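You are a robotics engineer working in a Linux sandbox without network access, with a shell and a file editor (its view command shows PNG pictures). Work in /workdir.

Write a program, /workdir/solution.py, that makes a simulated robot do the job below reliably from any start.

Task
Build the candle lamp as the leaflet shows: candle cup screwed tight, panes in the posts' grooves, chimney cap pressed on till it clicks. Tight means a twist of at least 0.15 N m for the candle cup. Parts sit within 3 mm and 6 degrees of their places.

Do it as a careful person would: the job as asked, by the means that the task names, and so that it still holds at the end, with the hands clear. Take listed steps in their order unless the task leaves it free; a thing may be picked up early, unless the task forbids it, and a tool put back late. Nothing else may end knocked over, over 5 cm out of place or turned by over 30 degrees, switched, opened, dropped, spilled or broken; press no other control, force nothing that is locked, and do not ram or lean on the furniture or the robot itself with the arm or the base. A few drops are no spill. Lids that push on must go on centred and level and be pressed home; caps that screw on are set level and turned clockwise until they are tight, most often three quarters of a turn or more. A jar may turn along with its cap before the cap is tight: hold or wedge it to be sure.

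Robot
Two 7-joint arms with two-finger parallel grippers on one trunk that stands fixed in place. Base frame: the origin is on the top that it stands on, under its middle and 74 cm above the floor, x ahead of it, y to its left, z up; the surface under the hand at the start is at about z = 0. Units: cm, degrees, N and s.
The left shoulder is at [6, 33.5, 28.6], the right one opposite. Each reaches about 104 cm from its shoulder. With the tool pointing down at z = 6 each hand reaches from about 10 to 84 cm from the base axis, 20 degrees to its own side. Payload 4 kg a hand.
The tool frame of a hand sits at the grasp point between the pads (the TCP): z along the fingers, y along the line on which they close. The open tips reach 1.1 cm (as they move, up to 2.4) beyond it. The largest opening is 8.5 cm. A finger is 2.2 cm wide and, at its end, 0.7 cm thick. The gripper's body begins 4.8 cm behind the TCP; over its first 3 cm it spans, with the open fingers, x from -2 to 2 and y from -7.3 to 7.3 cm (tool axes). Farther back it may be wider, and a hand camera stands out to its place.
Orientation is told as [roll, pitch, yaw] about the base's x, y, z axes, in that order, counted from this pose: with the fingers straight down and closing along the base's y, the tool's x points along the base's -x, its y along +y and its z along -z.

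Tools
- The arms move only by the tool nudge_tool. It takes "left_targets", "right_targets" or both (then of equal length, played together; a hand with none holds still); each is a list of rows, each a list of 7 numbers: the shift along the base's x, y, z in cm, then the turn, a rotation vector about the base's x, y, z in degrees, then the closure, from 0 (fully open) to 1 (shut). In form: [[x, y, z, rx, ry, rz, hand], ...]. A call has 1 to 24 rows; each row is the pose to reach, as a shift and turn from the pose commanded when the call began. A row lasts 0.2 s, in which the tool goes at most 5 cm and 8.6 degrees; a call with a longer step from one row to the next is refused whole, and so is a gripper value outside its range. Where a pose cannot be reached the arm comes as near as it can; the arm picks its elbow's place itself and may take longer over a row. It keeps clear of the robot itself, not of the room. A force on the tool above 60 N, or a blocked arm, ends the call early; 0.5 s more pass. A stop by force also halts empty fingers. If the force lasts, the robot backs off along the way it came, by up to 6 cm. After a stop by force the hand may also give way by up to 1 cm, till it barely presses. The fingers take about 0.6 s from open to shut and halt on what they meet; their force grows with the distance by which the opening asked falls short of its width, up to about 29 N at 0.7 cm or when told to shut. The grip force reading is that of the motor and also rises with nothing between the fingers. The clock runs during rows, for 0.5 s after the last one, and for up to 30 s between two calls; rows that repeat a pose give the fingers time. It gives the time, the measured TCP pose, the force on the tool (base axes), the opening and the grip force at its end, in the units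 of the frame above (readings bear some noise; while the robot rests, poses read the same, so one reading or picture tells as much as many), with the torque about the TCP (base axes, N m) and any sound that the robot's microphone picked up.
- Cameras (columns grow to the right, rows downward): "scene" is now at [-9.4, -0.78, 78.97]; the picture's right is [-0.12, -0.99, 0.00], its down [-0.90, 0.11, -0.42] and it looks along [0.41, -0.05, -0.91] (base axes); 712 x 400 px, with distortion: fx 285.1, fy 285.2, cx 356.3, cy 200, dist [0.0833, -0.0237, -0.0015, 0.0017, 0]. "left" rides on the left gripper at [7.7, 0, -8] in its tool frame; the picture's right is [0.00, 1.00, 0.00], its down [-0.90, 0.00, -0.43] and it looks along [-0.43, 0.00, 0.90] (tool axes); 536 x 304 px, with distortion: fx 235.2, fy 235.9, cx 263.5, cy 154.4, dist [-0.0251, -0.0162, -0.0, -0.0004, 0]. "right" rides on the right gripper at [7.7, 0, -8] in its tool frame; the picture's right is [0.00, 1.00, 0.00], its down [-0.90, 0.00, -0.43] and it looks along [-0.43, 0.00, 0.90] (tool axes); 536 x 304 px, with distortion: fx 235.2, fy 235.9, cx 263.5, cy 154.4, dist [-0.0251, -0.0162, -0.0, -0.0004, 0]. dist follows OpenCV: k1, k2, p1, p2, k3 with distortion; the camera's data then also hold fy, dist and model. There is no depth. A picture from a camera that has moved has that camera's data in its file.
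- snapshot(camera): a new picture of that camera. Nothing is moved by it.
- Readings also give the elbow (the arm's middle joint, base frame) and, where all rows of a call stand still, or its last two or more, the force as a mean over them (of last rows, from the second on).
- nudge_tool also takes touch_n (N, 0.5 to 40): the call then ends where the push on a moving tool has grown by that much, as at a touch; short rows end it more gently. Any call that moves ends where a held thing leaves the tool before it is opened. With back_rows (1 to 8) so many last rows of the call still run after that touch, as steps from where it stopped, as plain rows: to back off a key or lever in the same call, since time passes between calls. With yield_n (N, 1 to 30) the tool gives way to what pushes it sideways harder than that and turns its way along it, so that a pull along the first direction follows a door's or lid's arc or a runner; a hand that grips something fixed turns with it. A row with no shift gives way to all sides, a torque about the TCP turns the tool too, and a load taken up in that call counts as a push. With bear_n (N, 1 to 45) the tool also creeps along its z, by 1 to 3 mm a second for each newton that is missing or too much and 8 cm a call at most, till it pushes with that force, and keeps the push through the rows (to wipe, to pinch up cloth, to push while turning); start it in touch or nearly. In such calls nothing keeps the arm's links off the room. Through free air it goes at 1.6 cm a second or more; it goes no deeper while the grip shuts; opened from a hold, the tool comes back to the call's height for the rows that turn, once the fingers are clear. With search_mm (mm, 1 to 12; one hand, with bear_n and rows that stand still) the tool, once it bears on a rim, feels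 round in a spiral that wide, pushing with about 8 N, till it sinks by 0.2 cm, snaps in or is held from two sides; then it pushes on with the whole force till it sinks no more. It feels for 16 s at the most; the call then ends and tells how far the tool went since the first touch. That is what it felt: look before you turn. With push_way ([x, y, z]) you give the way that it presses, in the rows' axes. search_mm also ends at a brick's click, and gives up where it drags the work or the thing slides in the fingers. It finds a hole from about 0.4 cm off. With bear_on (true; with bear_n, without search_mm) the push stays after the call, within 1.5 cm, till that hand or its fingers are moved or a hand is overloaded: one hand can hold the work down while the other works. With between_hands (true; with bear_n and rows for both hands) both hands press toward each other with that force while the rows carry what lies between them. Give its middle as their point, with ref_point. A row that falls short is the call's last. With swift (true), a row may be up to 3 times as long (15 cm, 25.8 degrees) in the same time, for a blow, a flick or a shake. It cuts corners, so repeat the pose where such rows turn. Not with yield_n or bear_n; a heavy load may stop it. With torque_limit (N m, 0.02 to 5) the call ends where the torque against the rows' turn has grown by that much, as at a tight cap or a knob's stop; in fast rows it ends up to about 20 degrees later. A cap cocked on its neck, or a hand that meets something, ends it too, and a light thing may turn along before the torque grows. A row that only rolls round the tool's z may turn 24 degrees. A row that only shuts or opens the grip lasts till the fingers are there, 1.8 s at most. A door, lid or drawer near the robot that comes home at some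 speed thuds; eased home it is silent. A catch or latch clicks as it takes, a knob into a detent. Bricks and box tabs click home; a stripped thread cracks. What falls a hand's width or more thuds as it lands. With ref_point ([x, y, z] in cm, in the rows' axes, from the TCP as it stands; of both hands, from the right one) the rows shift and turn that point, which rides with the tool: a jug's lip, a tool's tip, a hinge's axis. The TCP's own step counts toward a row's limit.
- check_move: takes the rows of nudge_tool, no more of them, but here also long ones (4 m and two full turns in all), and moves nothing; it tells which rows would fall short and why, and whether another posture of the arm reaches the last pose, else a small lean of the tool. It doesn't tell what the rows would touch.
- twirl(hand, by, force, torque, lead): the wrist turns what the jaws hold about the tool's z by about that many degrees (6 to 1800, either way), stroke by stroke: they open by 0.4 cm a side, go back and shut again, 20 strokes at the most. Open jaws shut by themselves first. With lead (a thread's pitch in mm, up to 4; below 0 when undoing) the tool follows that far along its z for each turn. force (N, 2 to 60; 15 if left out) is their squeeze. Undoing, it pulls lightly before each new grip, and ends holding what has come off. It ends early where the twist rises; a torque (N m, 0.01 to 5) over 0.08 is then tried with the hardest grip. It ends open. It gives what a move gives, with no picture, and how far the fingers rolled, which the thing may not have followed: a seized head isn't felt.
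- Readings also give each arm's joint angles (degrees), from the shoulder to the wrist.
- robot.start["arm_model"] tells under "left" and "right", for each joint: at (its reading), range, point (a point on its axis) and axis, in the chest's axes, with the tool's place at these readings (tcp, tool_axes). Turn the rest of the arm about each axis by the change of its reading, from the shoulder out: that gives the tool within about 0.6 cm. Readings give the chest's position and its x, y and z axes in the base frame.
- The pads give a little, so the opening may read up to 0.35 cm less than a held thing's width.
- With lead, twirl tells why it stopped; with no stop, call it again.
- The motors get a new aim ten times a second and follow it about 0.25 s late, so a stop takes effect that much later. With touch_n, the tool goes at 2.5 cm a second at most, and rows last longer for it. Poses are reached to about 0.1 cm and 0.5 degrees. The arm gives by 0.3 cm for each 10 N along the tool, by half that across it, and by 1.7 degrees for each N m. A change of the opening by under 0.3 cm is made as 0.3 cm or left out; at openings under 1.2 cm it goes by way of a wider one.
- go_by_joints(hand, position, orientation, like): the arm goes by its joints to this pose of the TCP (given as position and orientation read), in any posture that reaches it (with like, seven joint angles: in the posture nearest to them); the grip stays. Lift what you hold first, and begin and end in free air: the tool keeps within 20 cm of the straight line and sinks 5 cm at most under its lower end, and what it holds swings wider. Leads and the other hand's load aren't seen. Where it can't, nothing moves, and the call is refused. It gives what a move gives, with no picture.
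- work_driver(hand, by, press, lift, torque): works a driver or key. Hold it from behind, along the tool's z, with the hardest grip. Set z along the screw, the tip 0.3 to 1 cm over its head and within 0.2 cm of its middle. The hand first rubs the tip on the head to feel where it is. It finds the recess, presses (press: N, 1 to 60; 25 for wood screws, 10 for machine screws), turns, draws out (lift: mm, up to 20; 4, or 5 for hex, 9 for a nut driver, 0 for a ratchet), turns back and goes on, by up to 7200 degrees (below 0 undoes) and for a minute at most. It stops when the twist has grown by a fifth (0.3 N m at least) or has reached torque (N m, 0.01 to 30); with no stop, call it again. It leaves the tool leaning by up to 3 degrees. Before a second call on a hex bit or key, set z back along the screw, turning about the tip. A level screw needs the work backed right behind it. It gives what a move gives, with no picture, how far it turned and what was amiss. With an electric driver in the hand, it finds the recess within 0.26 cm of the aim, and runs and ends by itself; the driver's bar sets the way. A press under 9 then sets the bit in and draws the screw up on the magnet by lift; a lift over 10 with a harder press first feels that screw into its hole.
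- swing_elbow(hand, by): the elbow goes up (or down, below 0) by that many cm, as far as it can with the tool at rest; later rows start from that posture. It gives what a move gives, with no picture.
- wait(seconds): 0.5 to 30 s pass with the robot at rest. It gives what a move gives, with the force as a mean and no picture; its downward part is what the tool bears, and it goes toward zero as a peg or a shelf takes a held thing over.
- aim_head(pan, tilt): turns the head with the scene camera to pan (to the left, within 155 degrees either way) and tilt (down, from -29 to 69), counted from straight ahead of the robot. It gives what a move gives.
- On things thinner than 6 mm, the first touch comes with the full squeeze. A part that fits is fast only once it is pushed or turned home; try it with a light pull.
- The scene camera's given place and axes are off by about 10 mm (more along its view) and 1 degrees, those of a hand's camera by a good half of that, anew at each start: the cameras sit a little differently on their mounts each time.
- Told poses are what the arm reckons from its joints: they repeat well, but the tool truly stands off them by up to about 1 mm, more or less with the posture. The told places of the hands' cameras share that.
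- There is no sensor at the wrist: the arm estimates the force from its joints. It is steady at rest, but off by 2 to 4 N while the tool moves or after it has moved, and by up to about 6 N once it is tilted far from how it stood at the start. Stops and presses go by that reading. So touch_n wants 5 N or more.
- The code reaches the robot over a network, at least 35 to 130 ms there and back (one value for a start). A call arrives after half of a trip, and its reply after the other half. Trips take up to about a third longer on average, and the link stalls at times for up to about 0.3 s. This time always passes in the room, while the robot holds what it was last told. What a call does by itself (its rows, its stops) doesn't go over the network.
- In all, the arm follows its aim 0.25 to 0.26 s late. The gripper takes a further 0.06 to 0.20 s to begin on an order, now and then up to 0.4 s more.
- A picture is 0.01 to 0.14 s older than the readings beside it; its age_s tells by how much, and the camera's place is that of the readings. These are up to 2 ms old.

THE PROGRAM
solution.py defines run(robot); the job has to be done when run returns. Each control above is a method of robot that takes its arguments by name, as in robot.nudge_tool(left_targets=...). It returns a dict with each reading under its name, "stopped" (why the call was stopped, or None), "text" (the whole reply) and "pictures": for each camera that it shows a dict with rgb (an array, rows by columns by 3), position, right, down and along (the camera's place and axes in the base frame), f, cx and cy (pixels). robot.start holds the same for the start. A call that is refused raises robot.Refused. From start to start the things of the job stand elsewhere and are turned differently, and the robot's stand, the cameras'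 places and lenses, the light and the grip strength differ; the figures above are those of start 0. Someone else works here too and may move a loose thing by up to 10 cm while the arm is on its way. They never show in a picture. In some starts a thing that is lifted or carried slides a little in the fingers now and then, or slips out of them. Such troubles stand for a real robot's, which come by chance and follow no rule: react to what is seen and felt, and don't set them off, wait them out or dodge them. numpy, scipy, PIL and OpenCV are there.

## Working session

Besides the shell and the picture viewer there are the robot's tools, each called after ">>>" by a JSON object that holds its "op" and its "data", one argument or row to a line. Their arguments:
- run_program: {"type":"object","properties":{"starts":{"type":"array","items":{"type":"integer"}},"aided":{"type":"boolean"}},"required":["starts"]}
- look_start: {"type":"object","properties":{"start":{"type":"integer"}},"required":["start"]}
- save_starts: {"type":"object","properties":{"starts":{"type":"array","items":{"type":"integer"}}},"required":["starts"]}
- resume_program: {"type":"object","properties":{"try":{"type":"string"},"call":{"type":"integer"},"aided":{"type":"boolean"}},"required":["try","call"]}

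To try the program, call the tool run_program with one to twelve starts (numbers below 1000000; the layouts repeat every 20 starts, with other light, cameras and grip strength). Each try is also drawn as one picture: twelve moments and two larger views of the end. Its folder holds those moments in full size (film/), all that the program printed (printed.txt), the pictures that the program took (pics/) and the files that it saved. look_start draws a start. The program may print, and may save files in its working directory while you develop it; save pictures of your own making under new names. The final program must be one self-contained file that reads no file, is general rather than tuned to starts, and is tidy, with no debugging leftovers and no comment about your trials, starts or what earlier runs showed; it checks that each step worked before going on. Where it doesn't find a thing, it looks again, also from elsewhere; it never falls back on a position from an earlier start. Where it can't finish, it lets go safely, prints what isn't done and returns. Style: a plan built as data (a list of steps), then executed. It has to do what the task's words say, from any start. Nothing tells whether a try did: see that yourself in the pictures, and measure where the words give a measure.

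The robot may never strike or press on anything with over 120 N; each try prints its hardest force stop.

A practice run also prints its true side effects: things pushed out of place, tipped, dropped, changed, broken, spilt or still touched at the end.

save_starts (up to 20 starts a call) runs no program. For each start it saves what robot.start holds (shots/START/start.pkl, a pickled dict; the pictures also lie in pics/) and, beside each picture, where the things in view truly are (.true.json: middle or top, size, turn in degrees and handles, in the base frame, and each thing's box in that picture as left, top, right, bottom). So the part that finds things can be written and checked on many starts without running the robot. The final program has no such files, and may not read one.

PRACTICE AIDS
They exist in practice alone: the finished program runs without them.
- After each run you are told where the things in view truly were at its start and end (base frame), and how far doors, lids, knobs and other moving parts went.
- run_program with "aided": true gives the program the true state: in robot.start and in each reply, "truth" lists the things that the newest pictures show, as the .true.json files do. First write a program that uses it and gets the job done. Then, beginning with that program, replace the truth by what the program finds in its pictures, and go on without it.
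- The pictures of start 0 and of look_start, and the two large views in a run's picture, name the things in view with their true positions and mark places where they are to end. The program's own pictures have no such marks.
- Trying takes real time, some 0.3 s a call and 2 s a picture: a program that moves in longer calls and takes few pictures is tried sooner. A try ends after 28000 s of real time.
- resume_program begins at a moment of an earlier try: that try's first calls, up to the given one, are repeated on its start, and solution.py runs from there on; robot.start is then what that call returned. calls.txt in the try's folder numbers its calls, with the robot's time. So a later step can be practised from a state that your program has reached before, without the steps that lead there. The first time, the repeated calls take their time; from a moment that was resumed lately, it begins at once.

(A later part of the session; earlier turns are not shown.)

```bash
cd /workdir && cat src/e_find.py src/f_bench.py src/g_choose.py
```

```text
# ---------------------------------------------------------------- finding the parts

TONES = {       # the least and the most brightness, redness and yellowness, against the table's
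    'wood': ((-0.35, 0.085, 0.19), (0.8, 0.25, 0.45)),
    'rack': ((-1.3, 0.05, -0.1), (0.22, 0.8, 1.5)),
    'brass': ((-1.3, -0.2, 0.4), (1.3, 0.25, 1.3)),
    'gleam': ((0.5, -0.4, -0.1), (1.5, 0.12, 1.3)),
    'white': ((0.32, -0.3, -0.2), (1.5, 0.0, 0.12)),
    'grey': ((-1.1, -0.2, -0.35), (0.35, -0.035, 0.0)),
    'table': ((-1.1, -0.045, -0.1), (0.42, 0.055, 0.13)),
}
LOOKS = {       # tones, the height at which they are looked for, outline there, symmetry
    'foot': (['wood'], 2.0, ring(11.4, 11.4, 0), 90),
    'frame': (['wood'], 1.2, ring(11.4, 11.4, 0), 90),
    'post rack': (['rack'], 2.4, ring(19, 7.5, 0), 180),
    'pane rack': (['rack'], 2.8, ring(20, 9, 0), 180),
    'roof': (['grey'], 1.0, ring(12.4, 12.4, 0), 90),
    'candle': (['white'], 4.3, circle(2.0, 0), 0),
    'cap': (['brass', 'gleam'], 1.3, circle(4.4, 0), 0),
    'dish': (['brass', 'gleam'], 0.7, circle(4.5, 0), 0),
    'cup': (['brass', 'gleam'], 2.6, circle(2.7, 0), 0),
}


def likeness(tones, names):
    """From 0 to 1: how much each pixel has one of these tones."""
    soft = np.array([0.15, 0.03, 0.05], np.float32)
    return np.max([np.clip(np.minimum(tones - TONES[name][0], TONES[name][1] - tones) / soft + 0.5, 0, 1).prod(-1)
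                   for name in names], 0).astype(np.float32)


def measure_table(views):
    """Tells each camera the colour that the table has in its pictures."""
    for mount in {view.mount for view in views}:
        samples = []
        for view in views:
            if view.mount is mount:
                image, seen = view.from_above(view.rgb.astype(np.float32), 0, view.covered_by([]))
                samples.append(image[seen & (MAP_X > 2) & (MAP_X < 45)])
        samples = np.vstack(samples)
        hues = tones_of(samples, np.median(samples, 0))[:, 1:] / [0.02, 0.04]
        close = norm(hues[::len(hues) // 100 + 1, None] - hues) < 1
        mount.table = np.median(samples[close[close.sum(1).argmax()]], 0)


def tone_map(views, names, z, things=()):
    """For each map cell: how much it has these tones at this height, and how many views show it."""
    total, count = np.zeros(MAP_X.shape, np.float32), np.zeros(MAP_X.shape, np.float32)
    for view in views:
        image, seen = view.from_above(likeness(view.tones, names), z, view.covered_by(list(things)))
        total, count = total + image * seen, count + seen
    return total / (count + 0.2), count


def stencil(outline, yaw, middle):
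    """A filter that gives the mean within an outline less that around it; its middle has a weight of its own."""
    size = int((norm(outline).max() + 1.5) / CELL)
    grid = np.stack(np.meshgrid(*[np.arange(-size, size + 1) * CELL] * 2, indexing='ij'), -1)
    outline = carry(pose(yaw=yaw), outline)[:, :2]
    way = unit(np.roll(outline, -1, 0) - outline)
    beyond = ((grid[..., None, :] - outline) * np.c_[way[:, 1], -way[:, 0]]).sum(-1).max(-1)
    within = np.where(beyond < -3.3, middle, 1.0) * (beyond < -0.1)
    around = (beyond > 0.3) & (beyond < 1.4)
    return (within / within.clip(0).sum() - 0.7 * around / around.sum()).astype(np.float32)


def candidates(views, kind, things, region, count=4, level=0.0):
    """The spots in the region at which the tones best suit such a part standing at this level, with their merits."""
    names, z, outline, symmetry = LOOKS[kind]
    tones = tone_map(views, names, level + z, things)[0]
    yaws = np.arange(0, symmetry, 7.5) if symmetry else [0.0]
    middle = {'foot': 5.0, 'frame': -3.0}.get(kind, 1.0)
    merits = np.array([cv2.filter2D(tones, -1, stencil(outline, yaw, middle)) for yaw in yaws]) * region
    for _ in range(count):
        k, i, j = np.unravel_index(merits.argmax(), merits.shape)
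        if merits[k, i, j] > 0.25:
            yield pose(MAP_X[i, j], MAP_Y[i, j], 0, yaws[k]), float(merits[k, i, j])
        merits[:, np.hypot(MAP_X - MAP_X[i, j], MAP_Y - MAP_Y[i, j]) < norm(outline).min() + 1] = 0


def on_table(kind, doubt):
    """How unsure the pose of a part is that stands on the table."""
    return [doubt, doubt, 0, 10 * doubt if LOOKS[kind][3] else 0, 0, 0]


def relocate(views, part, others, group, region, doubt=0.4):
    """Puts the part, with the group that it carries, where the views show it standing. False if they do not."""
    best, found, old = 0.25, None, part.local
    symmetry = LOOKS[part.kind][3]
    rival, lead = {'dish': ('cap', -0.1), 'cap': ('dish', 0.1)}.get(part.kind, (None, 0))
    top = ([part] + [thing for kind in ('frame', 'roof') for thing in group if thing.kind == kind])[-1]
    spots = list(candidates(views, top.kind, others, region, level=top.at[2, 3]))
    for where, merit in spots + [(old, 0.5)] * (part.kind == 'foot' and len(group) > 1):
        if merit ** 0.5 < best:
            continue
        turned = wrap(unpose(where)[3] - unpose(old)[3], symmetry or 360)
        part.local = pose(*where[:3, 3], unpose(old)[3] + turned)
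        share = fit(views, others + group, {part: on_table(part.kind, doubt)})
        if share * merit ** 0.5 > best:
            double = Part(rival, where)
            if not rival or share > fit(views, others + [double], {double: on_table(rival, doubt)}) + lead:
                best, found = share * merit ** 0.5, part.local
                print('  found',part.kind,found[:2,3],round(merit,2),round(share,2)) #DEV
    part.local = old if found is None else found
    return found is not None


def find(views, kind, things, region, doubt=0.4):
    """The part of this kind that stands in the region, followed by what it holds; empty if there is none."""
    part = Part(kind, np.eye(4))
    held, places = RACKED.get(kind, (None, []))
    group = [part] + [Part(held, place, part) for place in places]
    return group if relocate(views, part, things, group, region, doubt) else []


def turn_post(views, things, post):
    """Turns a post so that its grooves lie where the views so far show a dark line. True if that changed it."""
    lines = np.stack(np.broadcast_arrays(0.91, np.linspace(-0.7, 0.7, 15)[:, None], np.arange(3.0, 12.1)), -1)
    for quarter, dips in enumerate(post.dips):
        points = carry(post.at @ pose(yaw=90 * quarter), lines)
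        for view in views:
            sight = unit((inv(post.at @ pose(0, 0, 8, 90 * quarter)) @ view.at)[:2, 3])
            seen = view.sees(points[2::5].reshape(-1, 3), things).reshape(3, -1).all(0)
            if sight[0] > 0.5 and seen.sum() >= 3:
                grey = np.log(view.colours(view.pixels(points)).sum(-1).clip(0) + 20)[:, seen]
                banks = np.minimum(np.maximum.accumulate(grey, 0), np.maximum.accumulate(grey[::-1], 0)[::-1])
                dips.append(np.median((banks - grey)[4:11].max(0)))
    darkness = np.array([np.mean(np.minimum(dips + [0.15], 0.4)) for dips in post.dips])
    print('   grooves', darkness, [len(d) for d in post.dips]) #DEV
    quarters = (darkness + np.roll(darkness, -1)).argmax()
    post.local, post.dips = post.local @ pose(yaw=90 * quarters), post.dips[quarters:] + post.dips[:quarters]
    return quarters != 0


def calibrate(views, plates):
    """Finds how the hands' cameras truly sit, from the corners of square plates that many views show."""
    sightings = []
    for plate in plates:
        corners = plate.shape.corners[0]
        for view in views:
            copy = Part(plate.kind, plate.at)
            if view.sees(carry(plate.at, corners), []).mean() > 0.7:
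                if fit([view], [copy], {copy: [1.0, 1.0, 0.8, 3, 0, 0]}) > 0.55:
                    sightings.append((view, plate, corners, view.pixels(corners, copy.at)))
    mounts = list({view.mount: None for view in views})
    first = [plate.local for plate in plates]

    def misses(x):
        for k, mount in enumerate(mounts):
            mount.local = pose(*x[6 * k:6 * k + 6])
        for plate, start, (dx, dy, yaw) in zip(plates, first, x[6 * len(mounts):].reshape(-1, 3)):
            plate.local = start @ pose(dx, dy, 0, yaw)
        return np.concatenate([(view.pixels(corners, plate.at) - uv).ravel() for view, plate, corners, uv in sightings]
                              + [x[:6 * len(mounts)] * 2, x * 0.01])

    misses(least_squares(misses, np.zeros(6 * len(mounts) + 3 * len(plates)), loss='soft_l1').x)


def clutter_heights(views, things):
    """A height map, on the safe side, of all that is on the table besides these things."""
    table, count = tone_map(views, ['table'], 0.5, things)
    explained = cv2.dilate(heights_of(things).astype(np.float32), np.ones((9, 9))) > 0
    explained |= (cv2.dilate(body_heights().astype(np.float32), np.ones((9, 9))) > 0) | (MAP_X < 0)
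    busy = cv2.morphologyEx(((table < 0.2) & ~explained).astype(np.uint8), cv2.MORPH_OPEN, np.ones((4, 4))) > 0
    white = busy & (MAP_X > 25) & (tone_map(views, ['white'], 0.5, things)[0] > 0.3)
    labels, stats = cv2.connectedComponentsWithStats(white.astype(np.uint8))[1:3]
    leaflets = np.maximum.accumulate((labels > 0) & (stats[labels, cv2.CC_STAT_AREA] * CELL ** 2 > 30), 0)
    heights = np.where(leaflets, np.minimum(3.0 * CELL * np.cumsum(leaflets, 0), TALLEST), 18.0 * busy)
    return np.where((count == 0) & ~explained, TALLEST, heights)


# ---------------------------------------------------------------- what is known of the table

SURVEY_HEIGHT = 31.5
ROSETTE = [(0, 0, -110), (0, 0, 0), (0, 0, 110)]        # ahead, to the arm's own side, roll of the hand
AROUND = [(-11, 13, 100), (-8, 30, 0), (12, 24, -100), (14, 4, -20)]
FARTHER = [(18, 14, 110), (-20, 2, 0), (-22, 20, -90), (4, 36, 90), (20, 30, 0), (0, 14, -110)]


class Bench:
    """The arms, the parts as last seen, and the heights of everything else."""

    def __init__(self, robot):
        self.robot = robot
        self.arms = [Arm(robot, side) for side in SHOULDER]
        self.things = []
        self.just_found = None              # a part that has only now been found again
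        self.doubted = None                 # a part that is to be seated once more
        self.wound = 0.0                    # how far the cup has been turned on its stud
        self.clutter = np.full(MAP_X.shape, TALLEST)
        self.middle = np.array([29.0, 0.0])

    def all_of(self, kind):
        return [thing for thing in self.things if thing.kind == kind]

    @property
    def foot(self):
        return self.all_of('foot')[0]

    def clicked(self):
        return any(word in sound for arm in self.arms for sound in arm.sounds for word in ('snap', 'click'))

    def space(self, without=()):
        standing = [thing for thing in self.things
                    if thing not in without and not any(thing.rides_on(arm) for arm in self.arms)]
        return Space(np.max([self.clutter, body_heights(), heights_of(standing)], 0))

    def go(self, arm, goal):
        travel(arm, goal, self.space(), next(other for other in self.arms if other is not arm))

    def tour(self, arm, middle, spots):
        """Pictures from high above, taken at these spots around a point."""
        outward, shoulder, views = 1 if arm.side == 'left' else -1, SHOULDER[arm.side][:2], []
        for ahead, aside, roll in spots:
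            way = middle + [ahead, outward * aside] - shoulder
            if norm(way) < 72 or (ahead, aside) == (0, 0):
                x, y = shoulder + unit(way) * np.clip(norm(way), 20, 58)
                bearing = np.degrees(np.arctan2(way[1], way[0]))
                arm.opening = arm.opening if arm.held else 0.0
                self.go(arm, pose(min(x, 50), y, SURVEY_HEIGHT, bearing + 180 + outward * roll) @ DOWN)
                views.append(arm.look())
        return views

    def region(self):
        return (MAP_X > -2) & (MAP_X < 60) & (np.abs(MAP_Y - self.middle[1]) < 48)

    def find_kit(self):
        """Takes the foot, as the head sees it, for the middle of the kit; failing that, the point between the hands."""
        view = View(self.robot.start['pictures']['scene'], Part('mount', np.eye(4)))
        measure_table([view])
        feet = find([view], 'foot', [], (MAP_X > 0) & (MAP_X < 56), 1.0)
        self.middle[1] = feet[0].at[1, 3] if feet else np.mean([arm.at[1, 3] for arm in self.arms])

    def survey(self):
        """Finds every part, how the cameras sit, and what else is in the way."""
        self.find_kit()
        views = []
        for spots in (ROSETTE + AROUND, FARTHER):
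            for arm in self.arms:
                views += self.tour(arm, self.middle, spots)
            self.take_stock(views)
            missing = [kind for kind in LOOKS if not self.all_of(kind)]
            if not missing:
                self.clutter = clutter_heights(views, self.things)
                return
        raise Trouble('cannot find the ' + ', '.join(missing))

    def take_stock(self, views):
        measure_table(views)
        things = []
        for kind in ('foot', 'frame'):
            things += [Part(kind, where) for where, _ in candidates(views, kind, things, self.region(), 1)]
        calibrate(views, things)
        cameras = {arm.mount: [0.6] * 6 for arm in self.arms}
        fit(views, things, cameras | {plate: on_table(plate.kind, 0.3) for plate in things}, search=False)
        things = []
        for kind in LOOKS:
            things += find(views, kind, things, self.region())
        self.things = things
        for part in self.all_of('post'):
            turn_post(views, things, part)
            fit(views, things, {part: [0.05, 0.05, 0, 1, 0, 0]}, search=False)
        firm = [thing for thing in things if thing.kind in ('foot', 'frame', 'post rack')]
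        fit(views, things, cameras | {thing: on_table(thing.kind, 0.3) for thing in firm}, search=False)
        for part in self.all_of('pane'):
            fit(views, things, {part: [0.06, 0.05, 0, 0.5, 0, 1.5]}, search=False)

    def find_again(self, part):
        """Looks for a part that is not where it was: around its old place first, then all over the kit."""
        print('  looking again for',part.kind) #DEV
        group = [thing for thing in self.things if thing.rides_on(part)]
        others = [thing for thing in self.things if thing not in group]
        old = part.at[:2, 3]
        nearer = sorted(self.arms, key=lambda arm: abs(norm(old - SHOULDER[arm.side][:2]) - 40) + 100 * bool(arm.held))
        views = []
        for arm, middle, spots in [(nearer[0], old, ROSETTE)] + [(arm, self.middle, ROSETTE + AROUND)
                                                                 for arm in nearer if not arm.held]:
            views += self.tour(arm, middle, spots)
            if relocate(views, part, others, group, self.region()):
                self.just_found = part
                return
        raise Trouble('cannot find the %s again' % part.kind)


# ---------------------------------------------------------------- choosing arm and grasp

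@dataclass
class Handling:
    """How one kind of part is gripped and put in."""
    width: float            # across the fingers
    height: float           # of the pinch above the part's bottom
    depth: float            # from the pinch to the finger tips
    spots: list             # x, y and yaw of the pinch on the part
    turns: list             # the turns about its seat in which the part fits
    entry: float            # how far above its seat it can first be blocked
    peek: tuple             # from there, the tool's step aside and up for a look at the seat
    room: float = 2.4       # by how much the fingers open wider than the part
    catch: float = 0.35     # how far below the entry it is surely on its way in
    scatter: tuple = (0.13, 0.08)       # how far the aim at the seat may be off, along and across the fingers


ANY = list(range(0, 360, 20))
QUARTERS = [0, 90, 180, 270]
ROUND = [(0, 0, yaw) for yaw in ANY]
BARS = [(x, y, yaw + back) for x, y, yaw in [(0, 4.15, 0), (0, -4.15, 0), (4.15, 0, 90), (-4.15, 0, 90)]
        for back in (0, 180)]
HANDLING = {
    'dish': Handling(4.4, 0.85, 0.7, ROUND, ANY, 1.3, (0, 3)),
    'cup': Handling(2.7, 2.3, 1.0, ROUND, ANY, 0.8, (0, 3)),
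    'candle': Handling(2.0, 3.3, 1.6, ROUND, ANY, 1.3, (0, 2)),
    'post': Handling(1.8, 10.8, 1.9, [(0, 0, yaw) for yaw in QUARTERS], [0], 1.1, (0, 3.2)),
    'pane': Handling(0.3, 9.4, 1.9, [(0, 0, 0), (0, 0, 180)], [0, 180], 12.6, (0, 3.2), 2.2, 10.5, (0.08, 0.07)),
    'frame': Handling(3.1, 0.85, 0.7, BARS, QUARTERS, 1.1, (-10, 2), 1.8),
    'roof': Handling(3.0, 5.3, 1.2, ROUND, QUARTERS, 0.8, (12, 2)),
    'cap': Handling(4.38, 1.25, 1.05, ROUND, ANY, 1.0, (0, 4)),
}
LEANS = [0, -8, 8, -16, 16, -24, 24, -32, 32, -40]
STROKE_STEP = 8.0
BACK = pose(z=-8)           # from a grasp to the pose from which the part is looked at


def grasps(kind, lean):
    """The tool's poses in the part's frame; the finger tips stay clear of what the part stands on."""
    how, slant = HANDLING[kind], np.radians(abs(lean))
    edge = min(0.6, abs(lean) / 40) if how.height < 2 else 0.0
    depth = min(how.depth, (how.height - 0.15 - (1.1 - edge) * np.sin(slant)) / np.cos(slant))
    x, y, yaw = np.array(how.spots, float).T
    return pose(x, y, how.height, yaw, lean) @ DOWN @ pose(np.sign(lean) * edge, 0, depth - tip_length(how.width))


def peek_pose(how, seat, tool):
    """Where the tool looks at the seat from; it steps aside if the part would hide the seat."""
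    aside, up = how.peek
    toward_part = np.sign((inv(tool) @ seat)[..., 1, 3] + 0.5)
    return shifted(tool @ pose(y=abs(aside) * toward_part), dz=how.entry + up)


def strain(arm, space, opening, poses):
    """How bad it is for the arm to be in all of these poses, one after the other."""
    poses = np.array(poses)
    slack = slack_of(arm.side, poses).min(0)
    gap = space.clearance(poses, hand_balls(opening), table=False).min(0)
    again = sum((norm((poses - T)[..., :3, 3]) < 3) & (norm((poses - T)[..., :3, :3]).max(-1) < 0.4)
                for T in arm.failures + [pose(z=-99)]).max(0)
    stretch = (norm(poses[0][..., :2, 3] - SHOULDER[arm.side][:2]) - 62).clip(0) / 15
    return 4 * again + stretch + (1 - slack) + 30 * (slack < 0) + 1.5 * (1.5 - gap).clip(0) + 10 * (0.2 - gap).clip(0)


@dataclass
class Choice:
    cost: float
    arm: Arm = None
    grasp: np.ndarray = None        # the tool in the part's frame
    turn: np.ndarray = None         # the part in its seat's frame


def choose(bench, part, seat, space, seat_space):
    """The arm, grasp and turn with which the part is best taken from where it is to this seat."""
    how, best = HANDLING[part.kind], Choice(np.inf)
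    turns = pose(yaw=np.array(how.turns, float))
    for lean in LEANS:
        if abs(lean) / 10 > best.cost:
            break
        tools = grasps(part.kind, lean)
        picks, puts = part.at @ tools, seat @ turns[:, None] @ tools
        peeks = peek_pose(how, seat, puts)
        extra = abs(lean) / 10 + 4 * (1.0 - seat_space.clearance(peeks @ inv(tools), part.shape.balls)).clip(0)
        for arm in bench.arms:
            cost = (extra + strain(arm, space, how.width + how.room, [picks, picks @ BACK, shifted(picks, dz=3), shifted(picks, dz=9)])
                    + strain(arm, seat_space, how.width + 1.2, [puts, puts @ BACK, peeks, shifted(puts, dz=how.entry + 1)]))
            turn, grasp = np.unravel_index(cost.argmin(), cost.shape)
            if cost.min() < best.cost:
                best = Choice(cost.min(), arm, tools[grasp], turns[turn])
    return best


def choose_stroke(bench, cup):
    """The arm, and its tool poses in the cup's frame from the start of a clockwise stroke to its end."""
    space, best = bench.space([cup, cup.parent] + bench.all_of('dish')), (np.inf, None, None)
    for lean in LEANS:
        tools = pose(yaw=np.arange(720, -1, -STROKE_STEP)) @ grasps('cup', lean)[0]
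        for arm in bench.arms:
            costs = strain(arm, space, 3.8, [cup.at @ tools, cup.at @ tools @ BACK, shifted(cup.at @ tools, dz=12)])
            costs[1:] += 30 * (np.abs(np.diff(posture(arm.side, cup.at @ tools)[0][:, 6])) > 90)
            for rows in (22, 16, 11, 7):
                worst = np.lib.stride_tricks.sliding_window_view(costs, rows).max(1)
                cost = worst.min() + abs(lean) / 10 + (22 - rows) / 10
                if cost < best[0]:
                    best = (cost, arm, tools[worst.argmin():][:rows])
    return best[1:]


def choose_press(bench, cap):
    """The arm, and its tool pose in the cap's frame, with which the shut finger tips rest on the cap's peak."""
    leans, yaws = np.meshgrid(LEANS[:5], ANY)
    tools = pose(0, 0, 2.15, yaws.ravel(), leans.ravel()) @ DOWN @ pose(z=-tip_length(0))
    space = bench.space([cap, cap.parent])
    costs = np.array([np.abs(leans.ravel()) / 5 + strain(arm, space, 0, [cap.at @ tools, cap.at @ tools @ BACK])
                      + norm((cap.at @ tools - arm.aim)[:, :3]).sum(-1) / 100 for arm in bench.arms])
    which, tool = np.unravel_index(costs.argmin(), costs.shape)
    return bench.arms[which], tools[tool]
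```

```bash
cd /workdir && cat dev/rec.py dev/hp.py dev/he6.py dev/rep.py dev/sh.py dev/lib.py dev/ed.py dev/u4.py; ls runs | tail -30
```

```text
# ---- development only
import pickle, time, sys
np.set_printoptions(precision=2, suppress=True, linewidth=220)
class Recorder:
    def __init__(s, robot):
        s._r = robot; s.start = robot.start; s.Refused = robot.Refused; s.log = []; s.last = dict(robot.start); s.tag = ''; s.truth = robot.start.get('truth')
        s.log.append(dict(kind='start', reply=s._pack(robot.start)))
    def _pack(s, rep):
        rep = dict(rep)
        if rep.get('pictures'):
            rep['pictures'] = {k: dict(v, rgb=cv2.imencode('.png', v['rgb'])[1]) for k, v in rep['pictures'].items()}
        rep.pop('text', None); rep.pop('arm_model', None)
        return rep
    def __getattr__(s, name):
        f = getattr(s._r, name)
        def call(**kw):
            rep = f(**kw)
            if name != 'snapshot' and name != 'check_move': s.last = rep
            if rep.get('truth'): s.truth = rep['truth']
            s.log.append(dict(kind=name, args=kw, reply=s._pack(rep), tag=s.tag, t=s.last.get('t')))
            for k in rep:
                if 'out of reach' in k: print('   [short]', len(s.log) - 1, k[:5], rep[k])
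            if rep.get('stopped') and "row's line" not in rep['stopped']: print('   [stop]', len(s.log) - 1, rep['stopped'])
            if rep.get('heard'): print('   [heard]', len(s.log) - 1, rep['heard'])
            if name == 'go_by_joints': print('   [jump]', len(s.log) - 1, kw['hand'], np.array(kw['position']))
            return rep
        return call
    def save(s): pickle.dump(s.log, open('log.pkl', 'wb'))
_OUT = open('out.txt', 'w'); _print = print
def print(*a, **k): _print(*a, **k, file=_OUT, flush=True)
_fit = fit; FITS = []
def fit(views, things, free, search=True, parts=None):
    def state(): return [(t.kind, t.at.copy()) for t in things]
    before = state(); share = _fit(views, things, free, search, parts)
    if len(views) == 1 and REC and views[0].hand is not None and REC[0].tag:
        moved = [i for i, t in enumerate(things) if (t in parts if parts else any(t.rides_on(m) for m in free))]
        n = max(i for i, e in enumerate(REC[0].log) if e['kind'] == 'snapshot')
        FITS.append(dict(call=n, tag=REC[0].tag, free=[p.kind for p in free], moved=moved, before=before, after=state(), mount=views[0].mount.local.copy(), table=views[0].mount.table, share=share))
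    return share
REC = []
_init = Recorder.__init__
def _init2(s, robot): _init(s, robot); REC.append(s)
Recorder.__init__ = _init2
def _save(s): pickle.dump(s.log, open('log.pkl', 'wb')); pickle.dump(FITS, open('fits.pkl', 'wb'))
Recorder.save = _save
"""collect peeks with held post / pane, and the tool pose at which the part then went in"""
from sh import *
out=[]
for d in sorted(sum((glob.glob(f'/workdir/runs/{r}_start*') for r in sys.argv[1:]),[])):
    run=d.split('/')[-1]
    try: L=load(run); F=fits_of(run)
    except Exception: continue
    V={v.i:v for v in mkviews(L)[0]}
    for kind in ('post','pane','candle','cup','roof'):
      tagged=lambda f: f['tag'].startswith({'candle':'candle in','cup':'candle cup on'}.get(kind,kind))
      G=[f for f in F if tagged(f) and abs(V[f['call']].hand[1]-HANDLING[kind].width)<.15]
      held=None
      for f in G:
        v=V[f['call']]; side=v.cam
        if f['free']==['level']: held=f; continue
        if f['free']!=['foot'] or held is None: continue
        P=scene(f,v); k=held['moved'][0]; foot=[p for p in P if p.kind=='foot'][0]
        if P[k].at[2,3]<{'post':2.5,'pane':10,'candle':5,'cup':3.3,'roof':14.5}[kind]: continue
        # the next opening or picture
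        ends=[]; j=f['call']+1
        if not any(e['kind']=='snapshot' for e in L[j:]): continue
        while L[j]['kind']!='snapshot' and abs(L[j]['reply'][side+'_grip_width']-v.hand[1])<.3: ends.append(tool_of(L[j]['reply'],side)); j+=1
        j2=min(len(L)-1,j+(L[j]['kind']=='snapshot')); opened=L[j2]['kind']=='nudge_tool' and L[j2]['reply'][side+'_grip_width']>v.hand[1]+.6
        t=[t for t in v.truth or [] if NAMES.get(t['name'])==kind]; mid=carry(P[k].at,np.array([[0,0,6.]]))[0]
        t=min(t,key=lambda t:norm(mid-t['centre'])) if t else None
        seated=False
        if opened and ends:
            j3=next(i for i in range(j2,len(L)) if L[i]['kind']=='snapshot'); tt=[t for t in L[j3]['reply'].get('truth') or [] if NAMES.get(t['name'])==kind and norm(np.array(t['centre'][:2])-mid[:2])<1]
            seated=bool(tt) and tt[0]['centre'][2]<{'post':7.9,'pane':7.8,'candle':6.4,'cup':4.1,'roof':17.3}[kind]
        hv=V[held['call']]
        out.append(dict(run=run,kind=kind,tag=f['tag'],call=f['call'],view=v,state=f['after'],k=k,mount=f['mount'],table=f['table'],end=ends[-1] if seated else None,truth=t,
             hview=hv,hbefore=held['before'],hafter=held['after']))
for o in out:
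    for w in ('view','hview'): v=o[w]; o[w]=dict(rgb=v.rgb,hand=v.hand,lens=v.lens,bend=v.bend,told=v.told) if isinstance(v,View) else v
pickle.dump(out,open('/tmp/peeks.pkl','wb')); print(len(out),{k:(sum(o['kind']==k for o in out),sum(o['kind']==k and o['end'] is not None for o in out)) for k in ('post','pane','candle','cup','roof')})
from he3 import *
import he3
def evaluate2(Q,f,thr):
    D=[];Z=[]
    for o in Q:
        v,P,p,pinch,tool=f(o); K=pokes_of(o)
        for i,T in enumerate(K):
            r=residual(dict(end=T),P,p,tool); D.append([r[0],r[1],r[2]<thr])
        if o['truth']: Z.append(err(o,P,p,tool)[1])
    return loglik(D)+'  '+stats(Z)
Q=[o for o in O if o['kind']=='pane' and not o['run'].endswith(('27',)) and not (o['run']=='024_start30' and o['call']>230)]
for use in (1,0): print(use,evaluate2(Q,lambda o:setup(o,use),8))
for th in (.3,.26):
  for doubt in ([0,.05,0,0,0,0],[0,.05,0,.3,0,.3],[0,.05,0,0,0,.3]):
    def f(o):
        v,P,p,pinch,tool=S=setup(o,0); p.shape=Shape().block(7.1,th,0,11.3); fit([v],P,{pinch:doubt}); return S
    print(th,doubt,evaluate2(Q,f,8),flush=True)
Q=[o for o in O if o['kind']=='candle']
for o in Q: o['truth']=None
import warnings; warnings.simplefilter('ignore')
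def ev(Q,f,thr):
    D=[]
    for o in Q:
        v,P,p,pinch,tool=f(o)
        for T in pokes_of(o):
            b=(T@inv(tool.at)@p.at)[:3,3]; cup=[q for q in P if q.kind=='cup'][0]; r=(b-cup.at[:3,3])@pose(yaw=unpose(tool.at@DOWN)[3])[:3,:3]; D.append([r[0],r[1],r[2]<thr])
    return loglik(D)
for use in (1,0): print('candle',use,ev(Q,lambda o:setup(o,use),2.3))
for use in (1,0):
 for doubt in (None,[.05,.05,0,0,0,0],[0,.05,.1,0,1,0],[.05,.05,0,0,.5,0]):
  for cupd in (0,.08):
    def f(o):
        v,P,p,pinch,tool=S=setup(o,use)
        if doubt: fit([v],P,{pinch:doubt})
        cup=[q for q in P if q.kind=='cup'][0]
        if cupd: fit([v],P,{cup:[cupd,cupd,0,0,0,0]})
        return S
    print('candle',use,doubt,cupd,ev(Q,f,2.3),flush=True)
"""rep.py NNN : compact report of a batch"""
import sys,glob,re
for d in sorted(glob.glob(f'/workdir/runs/{sys.argv[1]}_start*'),key=lambda d:int(d.split('start')[1])):
    T=open(d+'/out.txt').read().split('\n'); o=d.split('start')[1]+':'; cur=None
    for l in T:
        if l and not l.startswith(' '):
            w=l.split()
            if l.startswith(('Stopped','The lamp')): o+=' => '+l.split('Not done')[0]
            else:
                k=next((x for x in w if x in('dish','candle','post','pane','frame','roof','cap','screw','press')),w[0]); k='cup' if 'candle cup' in l else 'cap' if 'chimney' in l else k
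                o+=' '+k[:4]+('L' if ' left ' in l else 'R')
        elif 'retry:' in l: o+='{'+l.split('retry: ')[1][4:]+'}'
        elif 'poke' in l: o+='.'
        elif 'push' in l: o+='p'
        elif 'left the tool' in l: o+='[DROP]'
        elif '[stop]' in l and 'torque' not in l: o+='[STOP]'
        elif '[short]' in l: o+='[short]'
        elif '[jump]' in l: o+='j'
        elif 'looking again' in l: o+='[MOVED '+l.split('for ')[1]+']'
        elif '[heard]' in l: o+='<'+l.split(None,2)[2][:12]+'>'
    print(o)
"""sh.py run tag-substring [scale] [cols] : overlays of the recorded fits (last per picture)"""
from lib import *
def fits_of(run): return pickle.load(open(f'/workdir/runs/{run}/fits.pkl','rb'))
def scene(f,v,which='after'):
    v.mount=Part('mount',f['mount']); v.mount.table=f['table']; return [Part(k,T) for k,T in f[which]]
def true_near(v,p):
    c=carry(p.at,np.vstack(p.shape.corners)); mid=(c.max(0)+c.min(0))/2
    C=[t for t in v.truth or [] if NAMES.get(t['name'])==p.kind]
    return min(C,key=lambda t:norm(mid-t['centre'])) if C else None, mid
if __name__=='__main__':
    run,tag=sys.argv[1:3]; scale=float(sys.argv[3]) if len(sys.argv)>3 else 2; cols=int(sys.argv[4]) if len(sys.argv)>4 else 3
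    L=load(run); V,M=mkviews(L); V={v.i:v for v in V}; F=[f for f in fits_of(run) if tag in f['tag'] or str(f['call']) in tag.split(',')]
    ims=[];lab=[]
    for call in sorted({f['call'] for f in F}):
        G=[f for f in F if f['call']==call]; v=V[call]; P=scene(G[-1],v); mv=sorted({i for f in G for i in f['moved']})
        ims.append(draw(v,[P[i] for i in mv],P,scale=scale,box=(130,20,400,304))); lab.append(call)
        for i in G[-1]['moved'][:1]:
            t,mid=true_near(v,P[i]); print(call,P[i].kind,round(G[-1]['share'],2),'est',mid,'tilt',tilt_of(P[i].at).round(1),'true',t and (t['centre'],t['foot_top_z'],t['yaw'],t['tilt']))
    mont(ims,cols,labels=lab)
import sys,time; sys.path.insert(0,'/workdir/dev')
from data import *
import glob as _g
for _f in sorted(_g.glob('/workdir/src/*.py')): exec(compile(open(_f).read(),_f,'exec'))
np.set_printoptions(precision=2,suppress=True,linewidth=220)
def tool_of(st,side):
    r,p,y=st[side+'_orientation']; return pose(*st[side+'_position'],y,p,r)@DOWN
def mkviews(L):
    M={k:Part('mount',np.eye(4)) for k in ('left','right','scene')}; V=[]
    for p in pics(L):
        c=p['cam']; v=View(p['pic'],M[c],None if c=='scene' else (tool_of(p['state'],c),p['state'][c+'_grip_width'])); v.cam=c; v.i=p['i']; v.truth=p['truth']; v.tag=p['tag']; V.append(v)
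    return V,M
NAMES={'lamp foot':'foot','drip dish':'dish','lamp candle':'candle','grooved post':'post','amber pane':'pane','lamp top frame':'frame','lamp roof':'roof','candle cup':'cup','chimney cap':'cap'}
def truth_of(V):
    T=[]
    for v in V:
        for t in v.truth or []:
            if t['name'] in NAMES and not any(u['name']==t['name'] and norm(np.array(u['centre'])-t['centre'])<.5 for u in T): T.append(t)
    return T
def true_parts(T):
    return [Part(NAMES[t['name']],pose(t['centre'][0],t['centre'][1],t['foot_top_z'][0],t['yaw'])) for t in T]
def draw(v,parts,things=None,scale=3,pad=12,box=None,gamma=.75):
    things=things or parts
    U=[v.pixels(v.visible_edges(p,things)[:,:3],p.at) for p in parts]; uv=np.vstack(U)
    if box is None:
        if not len(uv): return np.zeros((10,10,3),np.uint8)
        lo=np.maximum(uv.min(0)-pad,0).astype(int); hi=(uv.max(0)+pad).astype(int)
    else: lo,hi=np.array(box[:2]),np.array(box[2:])
    im=cv2.resize(np.ascontiguousarray(v.rgb[lo[1]:hi[1],lo[0]:hi[0]]),None,fx=scale,fy=scale,interpolation=cv2.INTER_CUBIC)
    im=(255*(im/255.)**gamma).astype(np.uint8)
    for p in uv: cv2.circle(im,tuple(((p-lo+.5)*scale*16-8).astype(int)),13,(0,255,255),-1,cv2.LINE_AA,4)
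    return im
def sub(p,a,b):
    p='/workdir/src/'+p; s=open(p).read(); assert s.count(a)==1,(p,a,s.count(a)); open(p,'w').write(s.replace(a,b))
def cut(p,a,b,new):
    p='/workdir/src/'+p; s=open(p).read(); i=s.index(a); j=s.index(b,i) if b else len(s); open(p,'w').write(s[:i]+new+s[j:])
PLAN[3:]=[]
024_start27
024_start29
024_start30
024_start31
024_start32
024_start34
024_start35
024_start36
024_start37
024_start38
024_start39
025_start31
026_start29
026_start32
027_start29
027_start32
028_start23
028_start29
028_start31
028_start32
028_start38
028_start39
029_start23
029_start27
029_start29
029_start30
029_start31
029_start35
029_start38
029_start39
```

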